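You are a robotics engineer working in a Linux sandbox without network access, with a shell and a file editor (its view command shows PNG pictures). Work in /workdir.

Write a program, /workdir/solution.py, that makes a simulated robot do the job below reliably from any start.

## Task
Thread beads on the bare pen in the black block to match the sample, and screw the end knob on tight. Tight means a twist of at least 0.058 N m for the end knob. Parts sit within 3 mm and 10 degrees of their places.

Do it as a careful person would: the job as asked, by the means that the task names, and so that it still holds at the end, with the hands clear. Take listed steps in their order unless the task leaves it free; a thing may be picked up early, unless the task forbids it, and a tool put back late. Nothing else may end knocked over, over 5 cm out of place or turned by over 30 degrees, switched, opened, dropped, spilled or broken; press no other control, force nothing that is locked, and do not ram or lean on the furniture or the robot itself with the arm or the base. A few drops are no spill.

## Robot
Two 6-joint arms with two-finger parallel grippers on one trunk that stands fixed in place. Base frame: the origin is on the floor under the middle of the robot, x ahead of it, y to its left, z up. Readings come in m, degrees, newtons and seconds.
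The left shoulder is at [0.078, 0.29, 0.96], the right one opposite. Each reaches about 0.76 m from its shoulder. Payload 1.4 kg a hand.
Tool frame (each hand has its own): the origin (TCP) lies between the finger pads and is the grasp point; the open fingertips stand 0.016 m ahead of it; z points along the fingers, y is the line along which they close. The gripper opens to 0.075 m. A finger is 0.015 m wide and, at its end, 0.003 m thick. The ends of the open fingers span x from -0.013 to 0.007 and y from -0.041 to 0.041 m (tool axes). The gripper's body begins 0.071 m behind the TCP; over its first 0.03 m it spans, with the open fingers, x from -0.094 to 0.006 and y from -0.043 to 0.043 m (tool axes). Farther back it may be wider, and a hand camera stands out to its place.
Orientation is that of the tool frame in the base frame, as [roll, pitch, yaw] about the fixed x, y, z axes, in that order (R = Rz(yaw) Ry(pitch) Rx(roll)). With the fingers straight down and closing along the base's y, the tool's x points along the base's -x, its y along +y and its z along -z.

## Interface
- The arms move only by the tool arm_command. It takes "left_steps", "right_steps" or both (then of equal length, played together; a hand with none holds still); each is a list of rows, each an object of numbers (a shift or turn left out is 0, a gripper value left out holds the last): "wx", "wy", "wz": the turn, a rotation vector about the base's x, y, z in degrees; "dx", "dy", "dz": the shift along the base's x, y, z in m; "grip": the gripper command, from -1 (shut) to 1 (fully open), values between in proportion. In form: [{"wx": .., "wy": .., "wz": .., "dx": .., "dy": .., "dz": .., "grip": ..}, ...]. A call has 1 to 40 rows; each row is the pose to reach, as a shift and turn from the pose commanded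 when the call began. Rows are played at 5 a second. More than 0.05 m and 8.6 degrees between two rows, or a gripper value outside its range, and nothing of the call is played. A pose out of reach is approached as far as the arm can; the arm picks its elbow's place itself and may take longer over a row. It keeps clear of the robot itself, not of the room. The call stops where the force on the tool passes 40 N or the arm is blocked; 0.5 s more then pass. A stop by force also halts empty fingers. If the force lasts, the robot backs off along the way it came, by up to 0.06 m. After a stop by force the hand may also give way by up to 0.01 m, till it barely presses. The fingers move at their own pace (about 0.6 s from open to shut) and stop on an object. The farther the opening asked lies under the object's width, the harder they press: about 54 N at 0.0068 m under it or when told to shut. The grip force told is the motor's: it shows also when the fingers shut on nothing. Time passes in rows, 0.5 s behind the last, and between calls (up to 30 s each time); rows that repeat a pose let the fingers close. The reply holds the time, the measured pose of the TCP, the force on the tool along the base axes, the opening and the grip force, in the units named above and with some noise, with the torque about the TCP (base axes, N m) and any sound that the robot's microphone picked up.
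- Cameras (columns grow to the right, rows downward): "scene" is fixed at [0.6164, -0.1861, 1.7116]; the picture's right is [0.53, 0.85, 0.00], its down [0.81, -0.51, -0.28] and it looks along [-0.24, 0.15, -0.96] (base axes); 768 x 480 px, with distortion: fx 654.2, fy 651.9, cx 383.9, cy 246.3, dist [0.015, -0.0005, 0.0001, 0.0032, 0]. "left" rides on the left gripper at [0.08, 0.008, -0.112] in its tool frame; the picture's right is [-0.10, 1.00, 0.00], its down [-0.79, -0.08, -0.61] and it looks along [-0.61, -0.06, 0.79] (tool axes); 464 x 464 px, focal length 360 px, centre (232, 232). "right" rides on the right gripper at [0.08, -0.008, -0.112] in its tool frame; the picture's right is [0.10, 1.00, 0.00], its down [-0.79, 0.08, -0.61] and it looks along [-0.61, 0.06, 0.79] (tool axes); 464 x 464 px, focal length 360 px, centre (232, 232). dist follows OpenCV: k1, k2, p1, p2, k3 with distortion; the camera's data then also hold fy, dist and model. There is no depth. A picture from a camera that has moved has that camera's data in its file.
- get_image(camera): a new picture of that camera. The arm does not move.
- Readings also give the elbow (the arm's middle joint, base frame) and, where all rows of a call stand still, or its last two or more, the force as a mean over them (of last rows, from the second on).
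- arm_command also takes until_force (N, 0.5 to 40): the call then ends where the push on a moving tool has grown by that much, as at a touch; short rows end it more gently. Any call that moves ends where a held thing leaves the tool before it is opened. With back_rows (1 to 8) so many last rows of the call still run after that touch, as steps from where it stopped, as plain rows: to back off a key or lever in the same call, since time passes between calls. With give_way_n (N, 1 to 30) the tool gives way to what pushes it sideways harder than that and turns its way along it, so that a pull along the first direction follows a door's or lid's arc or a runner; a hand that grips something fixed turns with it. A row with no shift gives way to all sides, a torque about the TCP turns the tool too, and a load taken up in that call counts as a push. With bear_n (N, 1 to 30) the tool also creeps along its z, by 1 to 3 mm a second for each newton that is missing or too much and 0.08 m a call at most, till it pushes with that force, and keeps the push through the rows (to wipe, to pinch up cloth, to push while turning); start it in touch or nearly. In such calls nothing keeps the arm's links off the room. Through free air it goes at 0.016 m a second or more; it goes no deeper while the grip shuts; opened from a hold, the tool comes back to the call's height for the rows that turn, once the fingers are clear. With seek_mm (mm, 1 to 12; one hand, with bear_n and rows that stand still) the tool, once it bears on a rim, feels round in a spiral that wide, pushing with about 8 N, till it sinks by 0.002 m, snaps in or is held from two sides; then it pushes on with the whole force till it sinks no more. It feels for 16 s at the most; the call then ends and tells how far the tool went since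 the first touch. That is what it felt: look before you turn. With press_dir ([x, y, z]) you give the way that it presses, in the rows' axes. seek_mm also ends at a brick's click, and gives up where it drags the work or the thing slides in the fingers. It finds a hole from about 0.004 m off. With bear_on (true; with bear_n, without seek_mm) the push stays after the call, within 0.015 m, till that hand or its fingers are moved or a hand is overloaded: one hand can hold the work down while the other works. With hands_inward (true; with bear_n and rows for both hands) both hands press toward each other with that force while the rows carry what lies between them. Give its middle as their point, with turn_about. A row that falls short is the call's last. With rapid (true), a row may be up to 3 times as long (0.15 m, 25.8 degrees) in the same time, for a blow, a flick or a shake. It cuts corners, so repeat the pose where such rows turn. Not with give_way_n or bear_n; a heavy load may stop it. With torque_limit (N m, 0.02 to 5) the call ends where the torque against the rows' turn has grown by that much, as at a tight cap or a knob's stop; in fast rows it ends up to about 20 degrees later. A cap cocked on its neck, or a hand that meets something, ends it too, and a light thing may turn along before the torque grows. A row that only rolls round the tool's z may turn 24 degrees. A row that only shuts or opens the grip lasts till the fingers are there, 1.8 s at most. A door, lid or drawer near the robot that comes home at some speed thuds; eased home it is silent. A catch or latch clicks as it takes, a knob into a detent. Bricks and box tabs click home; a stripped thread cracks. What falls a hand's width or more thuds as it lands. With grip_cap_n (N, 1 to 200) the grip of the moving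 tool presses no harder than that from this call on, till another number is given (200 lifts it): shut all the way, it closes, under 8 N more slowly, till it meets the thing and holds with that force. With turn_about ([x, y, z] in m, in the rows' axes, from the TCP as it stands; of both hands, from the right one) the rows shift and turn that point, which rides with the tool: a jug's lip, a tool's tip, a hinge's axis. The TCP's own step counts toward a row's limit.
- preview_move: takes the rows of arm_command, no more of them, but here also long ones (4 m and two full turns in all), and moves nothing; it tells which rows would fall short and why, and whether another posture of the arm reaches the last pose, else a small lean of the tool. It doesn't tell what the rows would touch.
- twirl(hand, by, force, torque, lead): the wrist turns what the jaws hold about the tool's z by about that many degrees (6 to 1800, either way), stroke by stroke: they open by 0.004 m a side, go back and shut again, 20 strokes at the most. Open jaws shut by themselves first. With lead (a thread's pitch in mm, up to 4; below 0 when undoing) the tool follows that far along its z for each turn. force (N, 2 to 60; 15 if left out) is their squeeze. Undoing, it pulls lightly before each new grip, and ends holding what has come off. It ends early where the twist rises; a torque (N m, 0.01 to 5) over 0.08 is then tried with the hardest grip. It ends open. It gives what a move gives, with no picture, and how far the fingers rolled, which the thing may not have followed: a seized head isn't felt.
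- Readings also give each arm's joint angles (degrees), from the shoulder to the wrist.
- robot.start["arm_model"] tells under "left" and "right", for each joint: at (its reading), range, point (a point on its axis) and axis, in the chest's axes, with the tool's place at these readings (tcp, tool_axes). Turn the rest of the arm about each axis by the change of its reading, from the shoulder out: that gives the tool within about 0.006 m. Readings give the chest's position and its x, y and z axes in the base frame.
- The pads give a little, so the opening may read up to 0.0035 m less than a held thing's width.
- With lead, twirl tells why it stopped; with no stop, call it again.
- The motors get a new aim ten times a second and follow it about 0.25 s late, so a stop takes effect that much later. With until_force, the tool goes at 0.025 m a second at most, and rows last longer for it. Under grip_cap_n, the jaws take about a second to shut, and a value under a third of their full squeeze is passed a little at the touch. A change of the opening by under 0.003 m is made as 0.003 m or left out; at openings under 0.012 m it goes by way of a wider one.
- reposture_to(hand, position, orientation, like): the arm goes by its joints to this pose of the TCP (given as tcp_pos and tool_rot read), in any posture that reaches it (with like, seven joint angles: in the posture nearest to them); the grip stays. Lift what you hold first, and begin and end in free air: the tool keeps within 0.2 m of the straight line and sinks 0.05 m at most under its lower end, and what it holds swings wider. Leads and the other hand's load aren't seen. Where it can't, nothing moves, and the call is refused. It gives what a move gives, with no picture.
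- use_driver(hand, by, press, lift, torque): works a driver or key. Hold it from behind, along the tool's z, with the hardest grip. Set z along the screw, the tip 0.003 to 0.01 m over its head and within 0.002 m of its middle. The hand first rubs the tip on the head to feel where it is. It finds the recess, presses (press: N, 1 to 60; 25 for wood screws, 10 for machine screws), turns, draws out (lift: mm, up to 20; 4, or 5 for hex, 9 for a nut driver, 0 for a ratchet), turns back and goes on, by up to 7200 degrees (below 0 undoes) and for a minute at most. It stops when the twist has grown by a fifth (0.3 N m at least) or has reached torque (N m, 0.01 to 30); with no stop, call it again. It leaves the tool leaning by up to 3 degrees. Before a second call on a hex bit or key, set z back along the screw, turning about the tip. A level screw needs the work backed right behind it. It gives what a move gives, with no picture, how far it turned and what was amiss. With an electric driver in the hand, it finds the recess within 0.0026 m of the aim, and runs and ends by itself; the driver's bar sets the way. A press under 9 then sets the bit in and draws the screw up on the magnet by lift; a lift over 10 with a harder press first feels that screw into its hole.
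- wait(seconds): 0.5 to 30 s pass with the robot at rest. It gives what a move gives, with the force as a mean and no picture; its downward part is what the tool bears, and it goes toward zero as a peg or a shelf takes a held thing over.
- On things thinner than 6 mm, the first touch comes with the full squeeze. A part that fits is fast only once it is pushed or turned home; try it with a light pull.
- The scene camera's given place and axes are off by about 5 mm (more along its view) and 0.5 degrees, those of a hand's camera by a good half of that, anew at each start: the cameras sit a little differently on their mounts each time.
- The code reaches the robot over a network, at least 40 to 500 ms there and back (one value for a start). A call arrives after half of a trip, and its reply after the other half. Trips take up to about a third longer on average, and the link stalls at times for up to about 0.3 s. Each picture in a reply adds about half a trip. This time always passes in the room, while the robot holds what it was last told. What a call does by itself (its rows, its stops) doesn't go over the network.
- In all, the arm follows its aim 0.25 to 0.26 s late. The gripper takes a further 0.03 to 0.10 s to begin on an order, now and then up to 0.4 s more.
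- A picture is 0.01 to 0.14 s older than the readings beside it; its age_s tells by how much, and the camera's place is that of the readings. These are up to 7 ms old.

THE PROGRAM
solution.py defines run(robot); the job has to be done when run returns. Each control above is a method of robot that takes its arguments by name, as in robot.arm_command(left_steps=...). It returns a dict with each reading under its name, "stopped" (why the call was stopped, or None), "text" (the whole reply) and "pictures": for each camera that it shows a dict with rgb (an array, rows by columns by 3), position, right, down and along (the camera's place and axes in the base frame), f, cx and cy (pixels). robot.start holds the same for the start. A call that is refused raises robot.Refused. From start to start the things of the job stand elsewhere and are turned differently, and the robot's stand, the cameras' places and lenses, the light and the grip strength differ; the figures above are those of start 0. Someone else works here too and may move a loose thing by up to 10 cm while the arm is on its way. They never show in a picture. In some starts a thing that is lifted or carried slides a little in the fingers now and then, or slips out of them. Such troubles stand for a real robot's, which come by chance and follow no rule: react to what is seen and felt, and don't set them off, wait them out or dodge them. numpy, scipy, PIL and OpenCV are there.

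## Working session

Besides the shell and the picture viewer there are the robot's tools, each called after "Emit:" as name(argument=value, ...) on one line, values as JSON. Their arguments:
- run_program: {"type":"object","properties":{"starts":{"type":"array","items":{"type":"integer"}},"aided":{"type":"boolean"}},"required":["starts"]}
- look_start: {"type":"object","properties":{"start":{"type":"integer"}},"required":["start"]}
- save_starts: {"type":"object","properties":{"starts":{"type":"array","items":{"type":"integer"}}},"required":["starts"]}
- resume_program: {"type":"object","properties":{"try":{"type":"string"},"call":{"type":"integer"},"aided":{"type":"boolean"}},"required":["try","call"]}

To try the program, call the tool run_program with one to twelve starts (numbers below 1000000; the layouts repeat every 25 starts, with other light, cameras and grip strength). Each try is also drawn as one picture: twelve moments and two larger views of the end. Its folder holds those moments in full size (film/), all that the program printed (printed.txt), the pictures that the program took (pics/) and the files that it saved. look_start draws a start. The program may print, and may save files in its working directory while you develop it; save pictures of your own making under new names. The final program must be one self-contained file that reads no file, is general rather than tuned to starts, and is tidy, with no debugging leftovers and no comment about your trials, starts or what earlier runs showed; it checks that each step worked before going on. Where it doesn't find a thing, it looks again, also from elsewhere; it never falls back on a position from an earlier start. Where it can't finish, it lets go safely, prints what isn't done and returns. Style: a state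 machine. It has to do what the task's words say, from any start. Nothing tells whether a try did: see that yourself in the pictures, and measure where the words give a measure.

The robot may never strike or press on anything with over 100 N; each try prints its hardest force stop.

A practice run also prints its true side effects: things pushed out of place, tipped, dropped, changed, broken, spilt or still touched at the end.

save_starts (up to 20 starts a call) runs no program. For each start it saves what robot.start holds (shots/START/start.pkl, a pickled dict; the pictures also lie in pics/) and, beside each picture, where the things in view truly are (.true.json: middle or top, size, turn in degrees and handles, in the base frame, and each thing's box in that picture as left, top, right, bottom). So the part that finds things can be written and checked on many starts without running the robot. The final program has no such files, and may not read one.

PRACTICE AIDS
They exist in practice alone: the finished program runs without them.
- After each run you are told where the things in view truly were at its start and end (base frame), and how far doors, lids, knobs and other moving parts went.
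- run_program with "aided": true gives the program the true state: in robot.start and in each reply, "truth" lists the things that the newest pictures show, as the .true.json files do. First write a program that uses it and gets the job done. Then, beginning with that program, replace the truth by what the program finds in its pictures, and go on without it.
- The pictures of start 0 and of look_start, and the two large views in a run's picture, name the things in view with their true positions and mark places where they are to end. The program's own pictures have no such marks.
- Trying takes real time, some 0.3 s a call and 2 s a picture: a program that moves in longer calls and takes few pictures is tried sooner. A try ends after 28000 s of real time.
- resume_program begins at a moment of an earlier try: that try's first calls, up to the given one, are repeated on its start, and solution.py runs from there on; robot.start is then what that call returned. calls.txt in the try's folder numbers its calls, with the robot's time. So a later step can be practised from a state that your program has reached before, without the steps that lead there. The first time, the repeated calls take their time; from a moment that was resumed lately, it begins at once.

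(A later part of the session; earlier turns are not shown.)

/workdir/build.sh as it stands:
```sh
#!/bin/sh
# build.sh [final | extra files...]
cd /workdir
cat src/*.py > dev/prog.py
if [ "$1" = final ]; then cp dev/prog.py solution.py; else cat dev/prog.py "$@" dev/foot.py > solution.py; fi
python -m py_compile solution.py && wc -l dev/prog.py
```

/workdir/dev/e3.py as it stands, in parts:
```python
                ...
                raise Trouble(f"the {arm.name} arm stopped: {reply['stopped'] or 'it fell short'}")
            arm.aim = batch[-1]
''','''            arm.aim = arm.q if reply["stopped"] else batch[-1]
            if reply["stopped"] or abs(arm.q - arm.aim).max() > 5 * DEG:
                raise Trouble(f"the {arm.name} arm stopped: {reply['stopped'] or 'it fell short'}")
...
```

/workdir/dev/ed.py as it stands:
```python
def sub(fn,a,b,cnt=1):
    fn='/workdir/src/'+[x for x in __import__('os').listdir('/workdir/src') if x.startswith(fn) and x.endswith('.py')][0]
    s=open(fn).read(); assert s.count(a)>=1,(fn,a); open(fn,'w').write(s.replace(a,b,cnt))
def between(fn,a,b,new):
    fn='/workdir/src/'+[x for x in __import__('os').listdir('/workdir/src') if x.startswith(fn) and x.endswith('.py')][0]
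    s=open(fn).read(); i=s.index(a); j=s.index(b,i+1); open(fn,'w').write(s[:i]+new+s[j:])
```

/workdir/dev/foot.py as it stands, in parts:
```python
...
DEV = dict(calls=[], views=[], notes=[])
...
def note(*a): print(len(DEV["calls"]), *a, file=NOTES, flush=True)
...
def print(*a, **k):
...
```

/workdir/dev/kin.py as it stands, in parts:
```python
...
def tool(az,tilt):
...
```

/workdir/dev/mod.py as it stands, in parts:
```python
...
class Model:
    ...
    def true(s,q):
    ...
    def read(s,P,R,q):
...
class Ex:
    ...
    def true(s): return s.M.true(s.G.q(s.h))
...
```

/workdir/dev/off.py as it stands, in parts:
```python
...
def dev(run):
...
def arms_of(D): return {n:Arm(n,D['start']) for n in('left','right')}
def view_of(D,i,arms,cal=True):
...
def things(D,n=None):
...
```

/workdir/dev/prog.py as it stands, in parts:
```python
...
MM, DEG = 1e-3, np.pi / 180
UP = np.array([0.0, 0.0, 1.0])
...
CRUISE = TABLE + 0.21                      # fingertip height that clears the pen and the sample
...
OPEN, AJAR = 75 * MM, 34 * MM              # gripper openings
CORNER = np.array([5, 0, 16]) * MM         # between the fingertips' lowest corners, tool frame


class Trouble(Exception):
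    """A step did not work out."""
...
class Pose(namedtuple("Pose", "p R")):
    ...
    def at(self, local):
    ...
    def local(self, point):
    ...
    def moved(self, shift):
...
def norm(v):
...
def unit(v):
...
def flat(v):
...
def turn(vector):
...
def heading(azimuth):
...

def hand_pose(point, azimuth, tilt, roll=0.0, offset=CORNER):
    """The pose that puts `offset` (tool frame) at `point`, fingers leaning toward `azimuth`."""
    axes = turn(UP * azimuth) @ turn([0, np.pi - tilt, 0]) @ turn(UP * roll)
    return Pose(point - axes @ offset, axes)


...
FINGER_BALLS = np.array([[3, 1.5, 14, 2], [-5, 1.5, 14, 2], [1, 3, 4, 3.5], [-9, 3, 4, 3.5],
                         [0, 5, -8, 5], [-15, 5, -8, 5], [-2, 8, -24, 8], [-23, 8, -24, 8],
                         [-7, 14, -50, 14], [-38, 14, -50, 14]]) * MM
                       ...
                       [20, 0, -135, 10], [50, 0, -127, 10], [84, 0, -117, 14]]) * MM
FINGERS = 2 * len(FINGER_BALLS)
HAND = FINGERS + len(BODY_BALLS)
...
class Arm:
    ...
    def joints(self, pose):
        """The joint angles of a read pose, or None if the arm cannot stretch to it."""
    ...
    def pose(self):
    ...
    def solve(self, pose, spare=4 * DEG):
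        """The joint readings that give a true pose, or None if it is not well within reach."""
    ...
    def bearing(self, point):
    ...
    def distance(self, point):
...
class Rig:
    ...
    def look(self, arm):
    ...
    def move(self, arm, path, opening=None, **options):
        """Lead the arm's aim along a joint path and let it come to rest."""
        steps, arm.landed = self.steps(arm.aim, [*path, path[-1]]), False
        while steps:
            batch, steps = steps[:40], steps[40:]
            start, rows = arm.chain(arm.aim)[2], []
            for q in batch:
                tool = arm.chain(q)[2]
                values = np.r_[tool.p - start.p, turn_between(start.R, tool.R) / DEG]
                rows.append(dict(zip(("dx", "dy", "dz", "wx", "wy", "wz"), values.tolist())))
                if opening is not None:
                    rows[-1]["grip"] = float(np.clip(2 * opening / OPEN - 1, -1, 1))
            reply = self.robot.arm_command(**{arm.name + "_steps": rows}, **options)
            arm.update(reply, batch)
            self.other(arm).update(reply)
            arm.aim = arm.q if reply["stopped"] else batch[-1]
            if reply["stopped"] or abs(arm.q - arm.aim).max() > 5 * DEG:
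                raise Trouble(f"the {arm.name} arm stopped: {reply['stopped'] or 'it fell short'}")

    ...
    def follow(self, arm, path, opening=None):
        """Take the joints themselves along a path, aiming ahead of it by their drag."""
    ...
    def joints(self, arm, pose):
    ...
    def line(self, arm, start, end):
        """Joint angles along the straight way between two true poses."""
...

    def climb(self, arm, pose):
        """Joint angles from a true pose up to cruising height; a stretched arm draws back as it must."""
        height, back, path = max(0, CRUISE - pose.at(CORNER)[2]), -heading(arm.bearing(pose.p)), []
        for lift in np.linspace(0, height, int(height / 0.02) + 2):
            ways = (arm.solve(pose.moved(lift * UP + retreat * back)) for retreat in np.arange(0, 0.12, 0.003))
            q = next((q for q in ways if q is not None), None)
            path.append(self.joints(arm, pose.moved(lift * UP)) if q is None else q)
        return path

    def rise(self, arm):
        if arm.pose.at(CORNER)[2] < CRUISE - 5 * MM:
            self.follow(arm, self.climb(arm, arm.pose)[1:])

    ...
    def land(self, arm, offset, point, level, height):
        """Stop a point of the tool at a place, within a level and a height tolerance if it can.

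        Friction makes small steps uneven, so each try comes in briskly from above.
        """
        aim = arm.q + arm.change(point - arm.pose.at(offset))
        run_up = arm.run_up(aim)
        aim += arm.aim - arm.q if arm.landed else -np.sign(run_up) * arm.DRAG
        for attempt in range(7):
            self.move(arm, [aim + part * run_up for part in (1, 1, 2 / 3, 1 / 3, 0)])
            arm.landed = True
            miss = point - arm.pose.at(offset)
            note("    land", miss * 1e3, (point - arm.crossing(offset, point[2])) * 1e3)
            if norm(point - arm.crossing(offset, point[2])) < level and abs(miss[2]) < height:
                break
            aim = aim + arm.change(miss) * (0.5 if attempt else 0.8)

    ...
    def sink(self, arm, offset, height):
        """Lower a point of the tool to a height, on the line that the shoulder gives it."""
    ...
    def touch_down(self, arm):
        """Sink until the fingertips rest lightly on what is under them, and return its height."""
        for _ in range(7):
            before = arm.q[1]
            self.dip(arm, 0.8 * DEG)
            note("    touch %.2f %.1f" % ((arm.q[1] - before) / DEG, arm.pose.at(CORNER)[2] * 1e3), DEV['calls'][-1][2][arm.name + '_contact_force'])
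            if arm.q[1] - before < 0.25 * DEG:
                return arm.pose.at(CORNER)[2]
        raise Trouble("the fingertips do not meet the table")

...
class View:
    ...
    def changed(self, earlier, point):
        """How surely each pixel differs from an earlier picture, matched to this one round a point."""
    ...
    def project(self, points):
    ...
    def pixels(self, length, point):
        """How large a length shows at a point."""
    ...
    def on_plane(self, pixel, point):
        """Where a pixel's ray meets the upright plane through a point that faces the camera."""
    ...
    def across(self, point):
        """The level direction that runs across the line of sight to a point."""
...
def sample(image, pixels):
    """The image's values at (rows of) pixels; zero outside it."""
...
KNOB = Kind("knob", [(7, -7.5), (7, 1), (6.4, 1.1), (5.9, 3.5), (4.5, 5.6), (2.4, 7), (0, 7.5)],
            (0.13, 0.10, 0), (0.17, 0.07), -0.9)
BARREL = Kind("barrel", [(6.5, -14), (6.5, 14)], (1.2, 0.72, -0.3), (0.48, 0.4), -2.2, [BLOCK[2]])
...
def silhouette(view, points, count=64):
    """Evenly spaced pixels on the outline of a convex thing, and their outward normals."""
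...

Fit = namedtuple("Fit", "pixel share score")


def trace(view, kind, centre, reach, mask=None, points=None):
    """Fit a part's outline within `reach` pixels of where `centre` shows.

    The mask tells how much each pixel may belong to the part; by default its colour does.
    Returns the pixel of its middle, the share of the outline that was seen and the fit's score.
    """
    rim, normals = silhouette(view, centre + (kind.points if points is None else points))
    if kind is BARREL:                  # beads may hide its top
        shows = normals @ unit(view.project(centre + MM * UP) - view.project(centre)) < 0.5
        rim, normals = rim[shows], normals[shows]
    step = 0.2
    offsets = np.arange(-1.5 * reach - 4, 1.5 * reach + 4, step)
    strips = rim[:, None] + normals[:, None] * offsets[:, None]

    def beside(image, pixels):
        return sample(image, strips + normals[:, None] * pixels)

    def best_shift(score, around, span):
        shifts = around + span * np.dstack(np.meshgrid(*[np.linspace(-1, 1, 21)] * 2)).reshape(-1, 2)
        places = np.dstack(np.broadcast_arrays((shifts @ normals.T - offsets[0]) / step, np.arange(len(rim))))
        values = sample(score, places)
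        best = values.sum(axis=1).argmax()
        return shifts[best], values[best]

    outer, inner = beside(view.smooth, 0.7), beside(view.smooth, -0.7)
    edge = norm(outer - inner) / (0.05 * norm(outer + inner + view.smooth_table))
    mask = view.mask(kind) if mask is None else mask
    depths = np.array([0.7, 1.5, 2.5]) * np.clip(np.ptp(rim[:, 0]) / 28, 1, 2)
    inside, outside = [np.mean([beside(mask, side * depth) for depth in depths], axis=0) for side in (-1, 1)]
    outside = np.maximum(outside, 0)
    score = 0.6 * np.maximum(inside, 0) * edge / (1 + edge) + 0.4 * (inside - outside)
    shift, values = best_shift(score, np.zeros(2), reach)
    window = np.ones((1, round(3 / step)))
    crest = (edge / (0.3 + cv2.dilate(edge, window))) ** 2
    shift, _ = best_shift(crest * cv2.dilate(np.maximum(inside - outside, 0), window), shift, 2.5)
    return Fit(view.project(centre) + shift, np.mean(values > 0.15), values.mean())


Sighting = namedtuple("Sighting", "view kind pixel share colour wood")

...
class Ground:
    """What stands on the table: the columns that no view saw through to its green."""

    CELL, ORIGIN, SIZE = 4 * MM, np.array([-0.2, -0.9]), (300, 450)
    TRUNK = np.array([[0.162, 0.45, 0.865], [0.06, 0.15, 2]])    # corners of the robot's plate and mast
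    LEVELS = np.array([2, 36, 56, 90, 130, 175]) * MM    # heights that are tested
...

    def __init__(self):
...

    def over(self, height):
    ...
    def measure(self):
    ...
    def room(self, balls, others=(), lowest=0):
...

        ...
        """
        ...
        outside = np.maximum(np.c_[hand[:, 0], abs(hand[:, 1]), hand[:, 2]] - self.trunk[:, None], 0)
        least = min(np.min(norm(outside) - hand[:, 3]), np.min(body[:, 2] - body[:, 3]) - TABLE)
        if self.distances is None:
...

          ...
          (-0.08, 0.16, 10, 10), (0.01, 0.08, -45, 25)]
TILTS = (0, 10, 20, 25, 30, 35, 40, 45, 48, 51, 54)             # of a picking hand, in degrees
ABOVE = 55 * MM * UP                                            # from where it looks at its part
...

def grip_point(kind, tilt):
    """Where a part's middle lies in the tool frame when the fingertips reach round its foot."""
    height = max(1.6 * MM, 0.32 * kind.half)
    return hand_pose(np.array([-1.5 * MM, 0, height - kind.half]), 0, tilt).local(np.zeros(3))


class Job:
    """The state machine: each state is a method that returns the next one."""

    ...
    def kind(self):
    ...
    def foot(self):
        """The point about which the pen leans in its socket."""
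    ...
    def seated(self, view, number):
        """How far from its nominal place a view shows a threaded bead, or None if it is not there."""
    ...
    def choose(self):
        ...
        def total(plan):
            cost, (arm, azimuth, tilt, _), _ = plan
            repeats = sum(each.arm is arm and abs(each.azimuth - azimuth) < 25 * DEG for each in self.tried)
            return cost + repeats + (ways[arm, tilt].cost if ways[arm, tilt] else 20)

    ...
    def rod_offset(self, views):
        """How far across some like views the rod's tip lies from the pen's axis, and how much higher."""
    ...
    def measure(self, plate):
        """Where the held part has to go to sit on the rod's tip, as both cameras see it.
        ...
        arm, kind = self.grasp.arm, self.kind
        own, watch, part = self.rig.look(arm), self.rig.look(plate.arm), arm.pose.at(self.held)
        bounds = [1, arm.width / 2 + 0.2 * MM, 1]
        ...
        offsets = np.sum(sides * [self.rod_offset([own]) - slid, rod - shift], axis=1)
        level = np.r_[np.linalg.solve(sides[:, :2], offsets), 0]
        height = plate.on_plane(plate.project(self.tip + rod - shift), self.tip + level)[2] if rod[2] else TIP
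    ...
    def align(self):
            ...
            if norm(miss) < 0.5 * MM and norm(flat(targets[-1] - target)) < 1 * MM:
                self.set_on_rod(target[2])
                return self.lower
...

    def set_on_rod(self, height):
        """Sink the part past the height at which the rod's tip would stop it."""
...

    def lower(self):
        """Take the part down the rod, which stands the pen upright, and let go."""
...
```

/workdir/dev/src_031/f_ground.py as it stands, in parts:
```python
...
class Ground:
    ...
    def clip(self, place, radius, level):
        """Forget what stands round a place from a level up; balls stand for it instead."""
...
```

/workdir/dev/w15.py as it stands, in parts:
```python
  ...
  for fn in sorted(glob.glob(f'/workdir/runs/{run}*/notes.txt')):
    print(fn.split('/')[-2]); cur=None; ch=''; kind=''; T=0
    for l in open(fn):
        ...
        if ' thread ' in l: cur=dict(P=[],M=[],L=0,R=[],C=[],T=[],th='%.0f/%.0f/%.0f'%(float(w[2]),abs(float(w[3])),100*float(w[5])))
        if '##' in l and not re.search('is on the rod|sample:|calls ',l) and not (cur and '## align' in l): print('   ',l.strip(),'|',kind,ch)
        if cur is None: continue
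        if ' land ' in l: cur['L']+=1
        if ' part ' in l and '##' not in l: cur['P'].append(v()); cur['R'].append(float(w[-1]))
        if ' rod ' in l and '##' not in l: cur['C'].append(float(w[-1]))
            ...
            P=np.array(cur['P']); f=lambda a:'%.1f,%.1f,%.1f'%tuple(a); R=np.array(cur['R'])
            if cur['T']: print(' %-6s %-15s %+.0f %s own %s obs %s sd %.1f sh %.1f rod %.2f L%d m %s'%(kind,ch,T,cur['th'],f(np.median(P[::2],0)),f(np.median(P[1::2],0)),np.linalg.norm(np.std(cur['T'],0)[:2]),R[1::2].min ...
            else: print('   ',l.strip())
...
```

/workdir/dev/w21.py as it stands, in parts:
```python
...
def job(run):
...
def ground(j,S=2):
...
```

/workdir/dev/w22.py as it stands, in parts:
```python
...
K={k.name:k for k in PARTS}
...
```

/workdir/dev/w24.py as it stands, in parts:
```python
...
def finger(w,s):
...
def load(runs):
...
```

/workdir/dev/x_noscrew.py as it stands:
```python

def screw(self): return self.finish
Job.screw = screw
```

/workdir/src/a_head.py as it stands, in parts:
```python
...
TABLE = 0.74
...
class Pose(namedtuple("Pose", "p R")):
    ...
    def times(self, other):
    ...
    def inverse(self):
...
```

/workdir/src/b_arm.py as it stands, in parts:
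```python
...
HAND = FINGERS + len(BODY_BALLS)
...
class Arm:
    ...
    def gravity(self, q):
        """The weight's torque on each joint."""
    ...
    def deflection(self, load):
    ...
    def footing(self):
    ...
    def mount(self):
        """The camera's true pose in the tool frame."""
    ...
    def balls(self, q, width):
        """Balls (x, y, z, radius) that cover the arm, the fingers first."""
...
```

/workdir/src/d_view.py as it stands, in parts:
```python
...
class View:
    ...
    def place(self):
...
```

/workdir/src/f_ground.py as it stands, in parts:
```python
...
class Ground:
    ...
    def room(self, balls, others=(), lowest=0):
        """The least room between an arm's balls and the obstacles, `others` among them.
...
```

```bash
cd /workdir/dev; rm -rf src_032; cp -r ../src src_032; cat > e8.py <<'E'
from ed import *
# ---- head
sub('a',"""CORNER = np.array([5, 0, 16]) * MM         # between the fingertips' lowest corners, tool frame
""","""CORNER = np.array([5, 0, 16]) * MM         # between the fingertips' corners on the camera's side, tool frame
HEEL = np.array([-6, 0, 16]) * MM          # and between their other corners
""")
sub('b',"FINGERS = 2 * len(FINGER_BALLS)","""FINGER_END = np.array([*product((-6, 5.5), (0, 2), [16.5]), *product((-21, 2.5), (0, 8.5), [-4])]) * MM
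FINGERS = 2 * len(FINGER_BALLS)""")
# ---- rig
sub('c',"""            arm.aim = arm.q if reply["stopped"] else batch[-1]
            if reply["stopped"] or abs(arm.q - arm.aim).max() > 5 * DEG:
""","""            arm.aim = batch[-1]
            if reply["stopped"] or "out of reach" in reply["text"] or norm(tool.p - arm.read.p) > 0.04:
""")
sub('c',"""            arm.landed = True
""","""            arm.landed, arm.sense = True, -np.sign(run_up)
""")
between('c','    def climb(','    def rise(','''    def climb(self, arm, pose):
        """Joint angles from a true pose up to cruising height, giving way toward the middle of the reach."""
        height, path = max(0, CRUISE - pose.at(CORNER)[2]), []
        back = heading(arm.bearing(pose.p)) * np.sign(0.3 - arm.distance(pose.p))
        for lift in np.linspace(0, height, int(height / 0.02) + 2):
            ways = (arm.solve(pose.moved(lift * UP + retreat * back)) for retreat in np.arange(0, 0.12, 0.003))
            q = next((q for q in ways if q is not None), None)
            path.append(self.joints(arm, pose.moved(lift * UP)) if q is None else q)
        return path

''')
sub('c',"return arm.pose.at(CORNER)[2]\n        raise","return arm.pose.at([CORNER, HEEL])[:, 2].min()\n        raise")
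# ---- view
between('d','Fit = namedtuple','Sighting = namedtuple','''Fit = namedtuple("Fit", "pixel share score")


def fit_outline(view, rim, normals, reach, mask, pull=0):
    """Shift an outline by up to `reach` pixels onto the edges round a mask; `pull` favours small shifts.

    Returns the shift, the share of the outline that was seen and the fit's score.
    """
    step = 0.2
    offsets = np.arange(-1.5 * reach - 4, 1.5 * reach + 4, step)
    strips = rim[:, None] + normals[:, None] * offsets[:, None]

    def beside(image, pixels):
        return sample(image, strips + normals[:, None] * pixels)

    def best_shift(score, around, span):
        shifts = around + span * np.dstack(np.meshgrid(*[np.linspace(-1, 1, 21)] * 2)).reshape(-1, 2)
        places = np.dstack(np.broadcast_arrays((shifts @ normals.T - offsets[0]) / step, np.arange(len(rim))))
        values = sample(score, places)
        best = np.argmax(values.mean(axis=1) - pull * (norm(shifts - around) / span) ** 2)
        return shifts[best], values[best]

    outer, inner = beside(view.smooth, 0.7), beside(view.smooth, -0.7)
    edge = norm(outer - inner) / (0.05 * norm(outer + inner + view.smooth_table))
    depths = np.array([0.7, 1.5, 2.5]) * np.clip(np.ptp(rim[:, 0]) / 28, 1, 2)
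    inside, outside = [np.mean([beside(np.float32(mask), side * depth) for depth in depths], axis=0) for side in (-1, 1)]
    outside = np.maximum(outside, 0)
    score = 0.6 * np.maximum(inside, 0) * edge / (1 + edge) + 0.4 * (inside - outside)
    shift, values = best_shift(score, np.zeros(2), reach)
    window = np.ones((1, round(3 / step)))
    crest = (edge / (0.3 + cv2.dilate(edge, window))) ** 2
    shift, _ = best_shift(crest * cv2.dilate(np.maximum(inside - outside, 0), window), shift, 2.5)
    return Fit(shift, np.mean(values > 0.15), values.mean())


def trace(view, kind, centre, reach, mask=None, points=None):
    """Find the pixel of a part's middle within `reach` pixels of where `centre` shows.

    The mask tells how much each pixel may belong to the part; by default its colour does.
    """
    rim, normals = silhouette(view, centre + (kind.points if points is None else points))
    if kind is BARREL:                  # beads may hide its top
        shows = normals @ unit(view.project(centre + MM * UP) - view.project(centre)) < 0.5
        rim, normals = rim[shows], normals[shows]
    fit = fit_outline(view, rim, normals, reach, view.mask(kind) if mask is None else mask)
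    return fit._replace(pixel=view.project(centre) + fit.pixel)


def beyond(pixels, rim):
    """Which pixels lie outside an outline."""
    return np.array([cv2.pointPolygonTest(np.float32(rim), pixel, True) < -1 for pixel in pixels.tolist()])


def find_held(view, plate, arm, kind, part):
    """How far from `part` a view shows what the other arm holds: the fingers first, then the part in them.

    The plate is the same view without the hand.
    """
    fingers = [arm.pose.at((FINGER_END + [0, arm.width / 2, 0]) * [1, side, 1]) for side in (-1, 1)]
    fingers.sort(key=lambda finger: norm(finger[0] - view.camera.p))
    (near, out_near), (far, out_far), (rim, out) = [silhouette(view, points) for points in (*fingers, part + kind.points)]
    onward = unit(view.project(arm.pose.at(CORNER)) - view.project(arm.pose.at([-5 * MM, 0, 0])))
    normals = np.vstack([out_near, out_far])
    shows = np.r_[beyond(near, far), beyond(far, near) & beyond(far, rim)] & (normals @ onward > -0.5)
    face = np.median(sample(view.colour, (0.7 * near.mean(axis=0) + 0.3 * near)[None])[0], axis=0)
    new, odd = view.changed(plate, part - 15 * MM * UP), view.colour - face
    dark = new * np.clip(1.8 - 4 * odd[..., 2], 0, 1) * np.clip(3 - 10 * norm(odd[..., :2]), 0, 1)
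    hand = fit_outline(view, np.vstack([near, far])[shows], normals[shows], view.pixels(6 * MM, part), dark)
    like, shows = view.mask(kind), beyond(rim, near)
    mask = like * new - 0.5 * (1 - like) * (1 - new)
    fit = fit_outline(view, rim[shows] + hand.pixel, out[shows], view.pixels(4 * MM, part), mask, 0.25)
    note("  ", view.id, "part", 1e3 * (view.on_plane(view.project(part) + hand.pixel, part) - part), 1e3 * (view.on_plane(view.project(part) + fit.pixel, part) - part), "%.2f %.2f" % (hand.share, fit.share))
    if hand.share + fit.share < 0.7:
        raise Trouble(f"the {view.arm.name} camera does not show the {kind.name} in the fingers")
    return view.on_plane(view.project(part) + hand.pixel + fit.pixel, part) - part


''')
# ---- ground
sub('f',"TRUNK = np.array([[0.162, 0.45, 0.865], [0.06, 0.15, 2]])    # corners of the robot's plate and mast","TRUNK = np.array([[0.162, 0.45, 0.865], [0.06, 0.15, 2]])    # corners of the robot's plate and mast")
sub('f',"least = min(np.min(norm(outside) - hand[:, 3]), ","least = min(np.min(norm(outside) - hand[:, 3]) - 16 * MM, ")
# ---- job
sub('g',"TILTS = (0, 10, 20,","TILTS = (-30, -20, -10, 0, 10, 20,")
between('g','def grip_point','class Job','''def grip_point(kind, tilt):
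    """Where a part's middle lies in the tool frame when the fingertips reach round its foot."""
    lowest = np.array([-1.5 * MM * np.sign(tilt), 0, max(1.6 * MM, 0.32 * kind.half) - kind.half])
    return hand_pose(lowest, 0, tilt, CORNER if tilt > 0 else HEEL).local(np.zeros(3))


''')
sub('a',"def hand_pose(point, azimuth, tilt, roll=0.0, offset=CORNER):","def hand_pose(point, azimuth, tilt, offset=CORNER):")
sub('a'," @ turn(UP * roll)\n","\n")
sub('g',"TILTS = (-30, -20, -10, 0, 10, 20,","TILTS = (-30, -20, -10, 10, 20,")
sub('g',"""            repeats = sum(each.arm is arm and abs(each.azimuth - azimuth) < 25 * DEG for each in self.tried)
            return cost + repeats +""","""            repeats = sum(each.arm is arm and abs(each.azimuth - azimuth) < 15 * DEG for each in self.tried)
            return cost + 3 * repeats +""")
between('g','        own, watch, part = self.rig.look(arm), self.rig.look(plate.arm)','        level = np.r_','''        own, watch = self.rig.look(arm), self.rig.look(plate.arm)
        DEV.setdefault("fits", []).append(dict(view=watch.id, own=own.id, plate=plate.id, part=arm.pose.at(self.held), kind=kind.name, tip=self.tip, seat=self.seat, done=self.done))
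        shift, rod = find_held(watch, plate, arm, kind, arm.pose.at(self.held)), self.rod_offset([plate, watch])
        sides = np.array([own.across(self.tip), plate.across(self.tip)])
        offsets = np.sum(sides * [self.rod_offset([own]), rod - shift], axis=1)
''')
sub('g',"self.set_on_rod(target[2])","self.set_on_rod(plate, target[2])")
between('g','    def set_on_rod','    def lower','''    def set_on_rod(self, plate, height):
        """Sink the part past the height at which the rod's tip would stop it."""
        arm = self.grasp.arm
        depth, least = (7 * MM, 2.3 * MM) if self.kind is KNOB else (12 * MM, 5 * MM)
        self.in_doubt = True
        self.rig.sink(arm, self.held, height - depth)
        note("  sunk", (arm.pose.at(self.held) - flat(self.tip) - height * UP) * 1e3)
        stop = self.measure(plate)[2] if self.kind is KNOB else height      # the arm gives as much as the knob sinks
        note("  deep %.1f" % ((stop - arm.pose.at(self.held)[2]) * 1e3))
        if arm.pose.at(self.held)[2] < stop - least:
            return
        if self.kind is KNOB:           # a knob that the thread has caught would lift the pen
            self.rig.follow(arm, self.rig.line(arm, arm.pose, arm.pose.moved(12 * MM * UP)))
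            if self.seated(self.rig.look(arm), self.done - 1) is None:
                return self.rig.sink(arm, self.held, height - depth)
        self.in_doubt = False
        raise Trouble(f"the {self.kind.name} did not go onto the rod")

''')
E
python e8.py; cd ..; ./build.sh dev/x_noscrew.py; cd dev; cat > w28.py <<'E'
from w22 import *
import prog
L=[]; prog.note=lambda *a:L.append(a)
for run in sys.argv[1:]:
    D=dev(run); A=arms_of(D); G={}
    for f in D['fits']:
        if f['kind'] not in('white','knob','gold'): continue
        O=view_of(D,f['own'],A); arm=O.arm; V=view_of(D,f['view'],A); P=view_of(D,f['plate'],A)
        class a: pose=O.tool; width=D['views'][f['own']]['width']
        find_held(V,P,a,K[f['kind']],f['part']); n=L[-1]; s=V.across(f['part'])
        G.setdefault((run[-3:],f['plate'],f['kind']),[]).append(np.r_[n[3]@s,n[3][2],float(n[5].split()[0]),n[4]@s,n[4][2],float(n[5].split()[1])])
    for key,r in G.items():
        r=np.array(r); print('%s %3d %-6s n%d'%(*key,len(r)),'hand %5.1f %5.1f sd %.1f %.1f sh %.1f | part %5.1f %5.1f sd %.1f %.1f sh %.1f'%(*np.median(r[:,:2],0),*r[:,:2].std(0),r[:,2].min(),*np.median(r[:,3:5],0),*r[:,3:5].std(0),r[:,5].min()))
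E
python w28.py 032_start101 032_start103 032_start112 032_start120 032_start123; python w21.py 032_start108 032_start110 032_start112
```

```text
1545 dev/prog.py
101  30 gold   n2 hand  -0.5  -1.1 sd 0.4 0.0 sh 1.0 | part  -0.3  -0.4 sd 0.0 0.0 sh 0.9
101  48 white  n7 hand  -0.0  -1.0 sd 0.1 0.1 sh 0.9 | part   0.3  -0.5 sd 0.3 0.4 sh 0.8
101  82 gold   n4 hand  -0.1  -0.9 sd 0.2 0.2 sh 1.0 | part   0.2  -0.7 sd 0.1 0.1 sh 0.9
101  94 knob   n2 hand  -0.8  -1.4 sd 0.0 0.1 sh 0.9 | part  -0.6   0.4 sd 0.0 0.1 sh 0.8
103  38 gold   n2 hand   1.5   1.4 sd 0.3 0.0 sh 1.0 | part   0.6   0.2 sd 0.1 0.0 sh 0.8
103  54 white  n2 hand   0.9   1.5 sd 0.3 0.3 sh 0.9 | part   0.8   0.6 sd 0.0 0.0 sh 0.5
103  59 white  n6 hand   1.2   1.6 sd 0.3 0.1 sh 0.9 | part   1.1   1.0 sd 0.5 0.5 sh 0.5
103  72 white  n4 hand   1.1   1.6 sd 0.2 0.1 sh 0.9 | part   0.8   0.9 sd 0.1 0.4 sh 0.6
103 104 white  n2 hand   1.5   1.5 sd 0.1 0.1 sh 0.9 | part   0.5   0.7 sd 0.1 0.1 sh 0.5
103 132 gold   n7 hand  -1.1   0.8 sd 0.6 0.3 sh 0.9 | part   0.3  -0.6 sd 0.1 0.1 sh 0.7
103 147 gold   n7 hand  -0.5   0.7 sd 0.6 0.4 sh 0.9 | part   0.3  -0.9 sd 0.1 0.1 sh 0.8
103 162 gold   n7 hand  -0.6   1.1 sd 0.6 0.4 sh 0.9 | part   0.4  -1.3 sd 0.1 0.1 sh 0.7
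103 189 gold   n3 hand   1.2   1.2 sd 0.1 0.2 sh 1.0 | part   0.9  -0.2 sd 0.0 0.1 sh 0.9
103 199 knob   n5 hand   1.2   1.4 sd 0.3 0.2 sh 0.9 | part   1.0   1.0 sd 0.1 0.1 sh 0.9
103 211 knob   n5 hand   1.1   1.6 sd 0.3 0.2 sh 1.0 | part   0.6   0.8 sd 0.0 0.2 sh 0.9
112  30 gold   n2 hand  -0.3   0.1 sd 0.1 0.2 sh 1.0 | part  -0.1  -0.4 sd 0.2 0.1 sh 0.9
112  46 white  n7 hand   0.2   0.2 sd 0.3 0.2 sh 0.9 | part   0.4   0.3 sd 0.1 0.1 sh 0.6
112  91 gold   n7 hand   4.1   3.5 sd 0.4 0.5 sh 0.7 | part   1.2   3.1 sd 0.3 0.2 sh 0.7
112 106 gold   n7 hand   5.2   3.4 sd 0.9 0.5 sh 0.7 | part   1.0   3.0 sd 0.2 0.3 sh 0.7
112 132 gold   n2 hand  -0.2   0.1 sd 0.0 0.1 sh 1.0 | part   0.3  -0.8 sd 0.0 0.0 sh 0.8
112 140 knob   n2 hand  -0.3  -0.0 sd 0.1 0.0 sh 1.0 | part  -0.3  -0.3 sd 0.1 0.1 sh 0.9
120  30 gold   n2 hand   0.3   1.7 sd 0.0 0.0 sh 1.0 | part   0.5  -0.5 sd 0.1 0.0 sh 0.8
120  46 white  n5 hand   0.1   1.2 sd 0.1 0.2 sh 0.9 | part   0.0  -0.5 sd 0.1 0.2 sh 0.7
120  80 gold   n2 hand   0.3   1.4 sd 0.2 0.1 sh 0.9 | part  -0.1  -1.0 sd 0.0 0.0 sh 0.9
120  88 knob   n3 hand  -0.1   1.0 sd 0.2 0.3 sh 0.9 | part  -1.3  -0.7 sd 0.1 0.1 sh 0.8
123  30 gold   n2 hand   0.1   0.8 sd 0.1 0.1 sh 1.0 | part  -0.1  -0.6 sd 0.1 0.2 sh 0.8
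123  46 white  n2 hand   0.3   0.7 sd 0.0 0.1 sh 0.9 | part   0.7   0.1 sd 0.1 0.0 sh 0.3
123  74 gold   n3 hand  -0.0   0.4 sd 0.3 0.3 sh 0.9 | part   0.3   0.2 sd 0.2 0.2 sh 0.8
123  84 knob   n3 hand  -1.6  -0.6 sd 0.3 0.1 sh 0.9 | part  -1.4   1.7 sd 0.1 0.2 sh 0.8
032_start108 spots 32 yellow(567,-228)*:209 purple(366,-306):313 blue(347,-374)*:263 gold(334,-269):348 pink(341,-149):478 gold(418,-36):558 white(267,-258):237 teal(205,-430):47 knob(292,-180):314
032_start110 spots 33 white(482,32):475 blue(553,-128)*:242 yellow(607,131)*:116 pink(468,-30):467 purple(381,60):535 gold(732,-48):0 gold(660,-9):1 teal(370,-86):539 knob(416,-64):516
032_start112 spots 33 yellow(552,-225)*:216 teal(341,-289):317 gold(525,-63):350 blue(332,-371)*:296 white(346,-409)*:324 pink(486,-348):183 knob(345,-192):401 gold(210,-375):46 purple(289,-250):290
```

```bash
cd /workdir/dev; cat lay.py | head -30; ls ../shots/10 ../shots/10/pics; python - <<'E'
import json,cv2,glob
for f in glob.glob('/workdir/shots/10/pics/*scene*.true.json'):
    J=json.load(open(f)); J=J if isinstance(J,list) else J.get('things',J)
    for t in J: print({k:v for k,v in t.items() if k!='box'})
E
python w21.py 032_start110; python - <<'E'
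import cv2,glob,numpy as np
a=cv2.imread('/workdir/dev/a.png'); b=cv2.imread(glob.glob('/workdir/shots/10/pics/*scene*.png')[0])
cv2.imwrite('/workdir/dev/a.png',np.hstack([a[:460,:600],b[:460]]))
E
```

```text
import sys; sys.path.insert(0,'dev')
from common import *
import os
for s in list(range(25))+[25,26,27,28,33,35,36,37,42,45,48,62,67,70,1012,1017,1020]:
    T=alltruth(s); N={}
    for t in T: N.setdefault(t['name'].split()[0]+('b' if t['name'].startswith('pen') else ''),[]).append(t)
    pen=(N.get('bare') or N.get('penb') or [None])[0]
    if pen is None: print(s,'no pen'); continue
    c=np.array(pen['centre'][:2]); yaw=(N.get('pin') or [pen])[0]['yaw']+90
    a=np.radians(yaw); R=np.array([[np.cos(a),-np.sin(a)],[np.sin(a),np.cos(a)]])
    d=lambda p:'%2.0f/%2.0f'%(100*np.hypot(p[0]-.06,p[1]-.3),100*np.hypot(p[0]-.06,p[1]+.3))
    rel=lambda p:'(%3.0f,%3.0f)'%tuple(100*R.T@(np.array(p[:2])-c))
    out='%4d y%3.0f pen%s %s'%(s,yaw,np.round(c,2),d(c))
    out+=' S'+(rel(N['sample'][0]['centre']) if 'sample' in N else '?')
    for k in('gold','purple','white','pink','teal','end'):
        for t in N.get(k,[]): out+=' '+k[:2]+rel(t['centre'])+('*' if t['foot_top_z'][0]>0.745 else '')
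    far=max([min(np.hypot(t['centre'][0]-.06,t['centre'][1]-.3),np.hypot(t['centre'][0]-.06,t['centre'][1]+.3)) for k in('gold','purple','white','pink','teal','end') for t in N.get(k,[])])
    print(out.replace(' ,',',').replace('( ','(').replace('( ','(').replace(', ',',').replace(', ',','),'far %.2f'%far)
../shots/10:
pics
start.pkl

../shots/10/pics:
000_left.json
000_left.png
000_left.true.json
000_right.json
000_right.png
000_right.true.json
000_scene.json
000_scene.png
000_scene.true.json
{'name': 'gold spacer bead', 'centre': [0.733, -0.039, 0.744], 'size': [0.014, 0.014, 0.008], 'yaw': -95.0, 'tilt': 0, 'foot_top_z': [0.74, 0.748]}
{'name': 'purple round bead', 'centre': [0.38, 0.067, 0.747], 'size': [0.017, 0.017, 0.014], 'yaw': 104.0, 'tilt': 0, 'foot_top_z': [0.74, 0.754]}
{'name': 'white faceted bead', 'centre': [0.482, 0.04, 0.745], 'size': [0.018, 0.018, 0.01], 'yaw': -123.0, 'tilt': 0, 'foot_top_z': [0.74, 0.75]}
{'name': 'pink melon bead', 'centre': [0.469, -0.022, 0.748], 'size': [0.022, 0.022, 0.017], 'yaw': -44.0, 'tilt': 0, 'foot_top_z': [0.74, 0.757]}
{'name': 'teal round bead', 'centre': [0.371, -0.079, 0.747], 'size': [0.017, 0.017, 0.014], 'yaw': 6.0, 'tilt': 0, 'foot_top_z': [0.74, 0.754]}
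{'name': 'gold spacer bead', 'centre': [0.661, 0.0, 0.744], 'size': [0.014, 0.014, 0.008], 'yaw': -124.0, 'tilt': 0, 'foot_top_z': [0.74, 0.748]}
{'name': 'end knob', 'centre': [0.416, -0.056, 0.748], 'size': [0.014, 0.014, 0.015], 'yaw': -157.0, 'tilt': 0, 'foot_top_z': [0.74, 0.755]}
{'name': 'pin board', 'centre': [0.529, -0.12, 0.747], 'size': [0.04, 0.2, 0.015], 'yaw': -90.0, 'tilt': 0, 'foot_top_z': [0.74, 0.755]}
{'name': 'pin board', 'centre': [0.529, 0.14, 0.747], 'size': [0.04, 0.2, 0.015], 'yaw': -90.0, 'tilt': 0, 'foot_top_z': [0.74, 0.755]}
{'name': 'blue faceted bead', 'centre': [0.555, -0.12, 0.755], 'size': [0.018, 0.018, 0.01], 'yaw': -90.0, 'tilt': 0, 'foot_top_z': [0.75, 0.76]}
{'name': 'bare pen', 'centre': [0.561, 0.01, 0.822], 'size': [0.013, 0.013, 0.152], 'yaw': -90.0, 'tilt': 0, 'foot_top_z': [0.746, 0.898]}
{'name': 'pen block', 'centre': [0.561, 0.01, 0.764], 'size': [0.07, 0.07, 0.048], 'yaw': -90.0, 'tilt': 0, 'foot_top_z': [0.74, 0.788]}
{'name': 'yellow round bead', 'centre': [0.607, 0.14, 0.757], 'size': [0.017, 0.017, 0.014], 'yaw': -90.0, 'tilt': 0, 'foot_top_z': [0.75, 0.764]}
{'name': 'sample stand', 'centre': [0.605, 0.252, 0.823], 'size': [0.07, 0.07, 0.167], 'yaw': -51.0, 'tilt': 0, 'foot_top_z': [0.74, 0.907]}
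{'name': 'sliding lid', 'centre': [0.516, 0.412, 0.749], 'size': [0.188, 0.126, 0.019], 'yaw': 0.0, 'tilt': 0, 'foot_top_z': [0.74, 0.759]}
032_start110 spots 33 white(482,32):475 blue(553,-128)*:242 yellow(607,131)*:116 pink(468,-30):467 purple(381,60):535 gold(732,-48):0 gold(660,-9):1 teal(370,-86):539 knob(416,-64):516
```

View /workdir/dev/a.png

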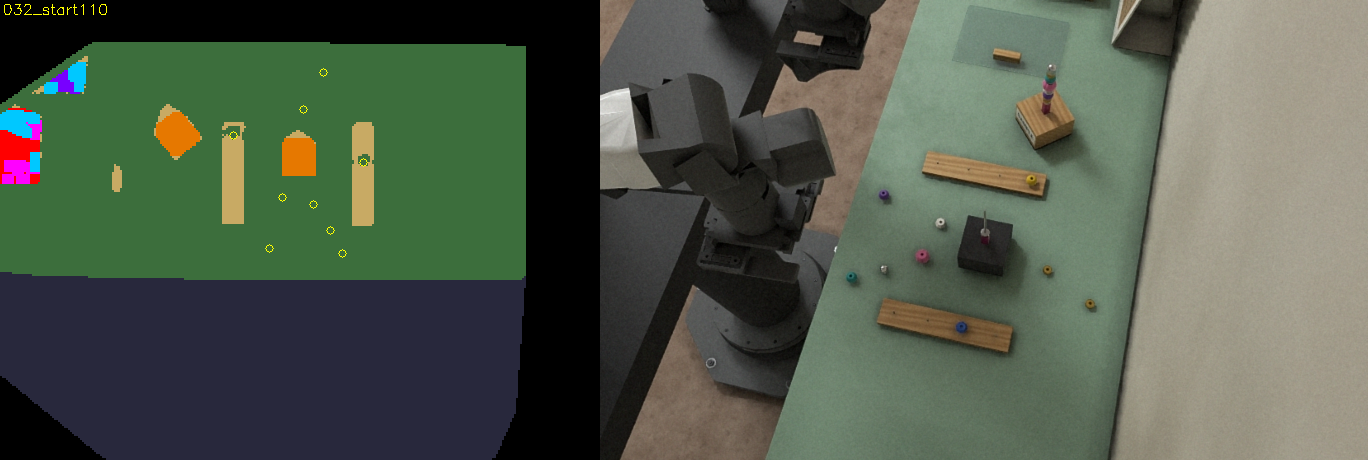

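```bash
cd /workdir/dev; cat > w29.py <<'E'
from w21 import *
D,j=job('032_start110')
g=[t for t in j.things if t.kind.name=='gold']; t=max(g,key=lambda t:t.place[0]); j.things.remove(min(g,key=lambda t:t.place[0]))
a=j.arms[1]; print(a.base,a.distance(t.place),a.errors[12:15]*1e3, a.errors[:6]/DEG)
others=j.rig.towers+[np.r_[o.place,o.kind.radius] for o in j.things if o is not t]
for tilt in(48,51,54,57,60):
    row=[]
    for sw in range(-20,21,5):
        pose=hand_pose(t.place,a.bearing(t.place)+sw*DEG,tilt*DEG,offset=grip_point(t.kind,tilt*DEG))
        q=a.joints(a.footing().inverse().times(pose))
        if q is None: row.append('     --      '); continue
        q=q-a.deflection(a.gravity(q)); b=a.balls(q,.025)
        row.append('e%2.0f r%4.0f c%2.0f%s'%(q[2]/DEG,j.ground.room(b,others)*1e3,(b[HAND-1,2]-TABLE)*1e3,'*' if j.ground.shows(pose.times(a.mount()).p+ABOVE,t.place,others) else ' '))
    print(tilt,' | '.join(row))
E
python w29.py
```

```text
[ 0.06 -0.3   0.92] 0.7176191286391781 [ 2.36 -2.22 -3.54] [-0.31  0.26  0.11  0.95  0.27 -3.42]
48      --       |      --       |      --       |      --       |      --       |      --       |      --       |      --       |      --      
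51      --       |      --       |      --       |      --       |      --       |      --       |      --       |      --       |      --      
54      --       |      --       |      --       |      --       |      --       |      --       |      --       |      --       |      --      
57      --       | e22 r  -6 c 8* | e29 r  -6 c 8* | e33 r  -6 c 8* | e34 r -10 c 8* | e33 r -14 c 8* | e30 r -14 c 8* | e23 r -14 c 8* |      --      
60 e29 r -14 c-0* | e36 r -14 c-0* | e40 r -14 c-0* | e42 r -14 c-0* | e42 r -14 c-0* | e42 r -14 c-0* | e40 r -14 c-0* | e36 r -14 c-0* | e30 r -14 c-0*
```

```bash
cd /workdir/dev; python - <<'E'
s=open('w15.py').read()
s=s.replace("cur['P'].append(v()); cur['R'].append(float(w[-1]))","cur['P']+=[v(0),v(1)]; cur['R']+=[float(w[-2]),float(w[-1])]")
s=s.replace("own %s obs %s","hand %s part %s")
s=s.replace("        if cur is None: continue\n","        if ' deep ' in l and kind=='knob': print('        deep',w[-1])\n        if cur is None: continue\n")
s=s.replace("if cur['T']: print(","easy=' sunk ' in l and kind!='knob' and v()[2]<-8 and cur['L']<15 and abs(int(ch.split()[2][1:])-37)<9 and '-a' not in sys.argv\n            if easy: print(' %s L%d;'%(kind,cur['L']),end='')\n            elif cur['T']: print(")
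s=s.replace("for run in sys.argv[1:]:","for run in [a for a in sys.argv[1:] if a[0]!='-']:").replace("print(fn.split('/')[-2]);","print('\\n'+fn.split('/')[-2]);").replace("print('   ',l.strip(),'|',kind,ch)","print('\\n   ',l.strip()[:130],'|',kind,ch,end='')").replace("elif cur['T']: print(' %-6s","elif cur['T']: print('\\n %-6s").replace("else l.split('align:')[1].strip())","else l.split('align:')[1].strip(),end='')").replace("print('        deep',w[-1])","print(' deep',w[-1],end='')")
open('w15.py','w').write(s)
E
```

```text
(no output)
```

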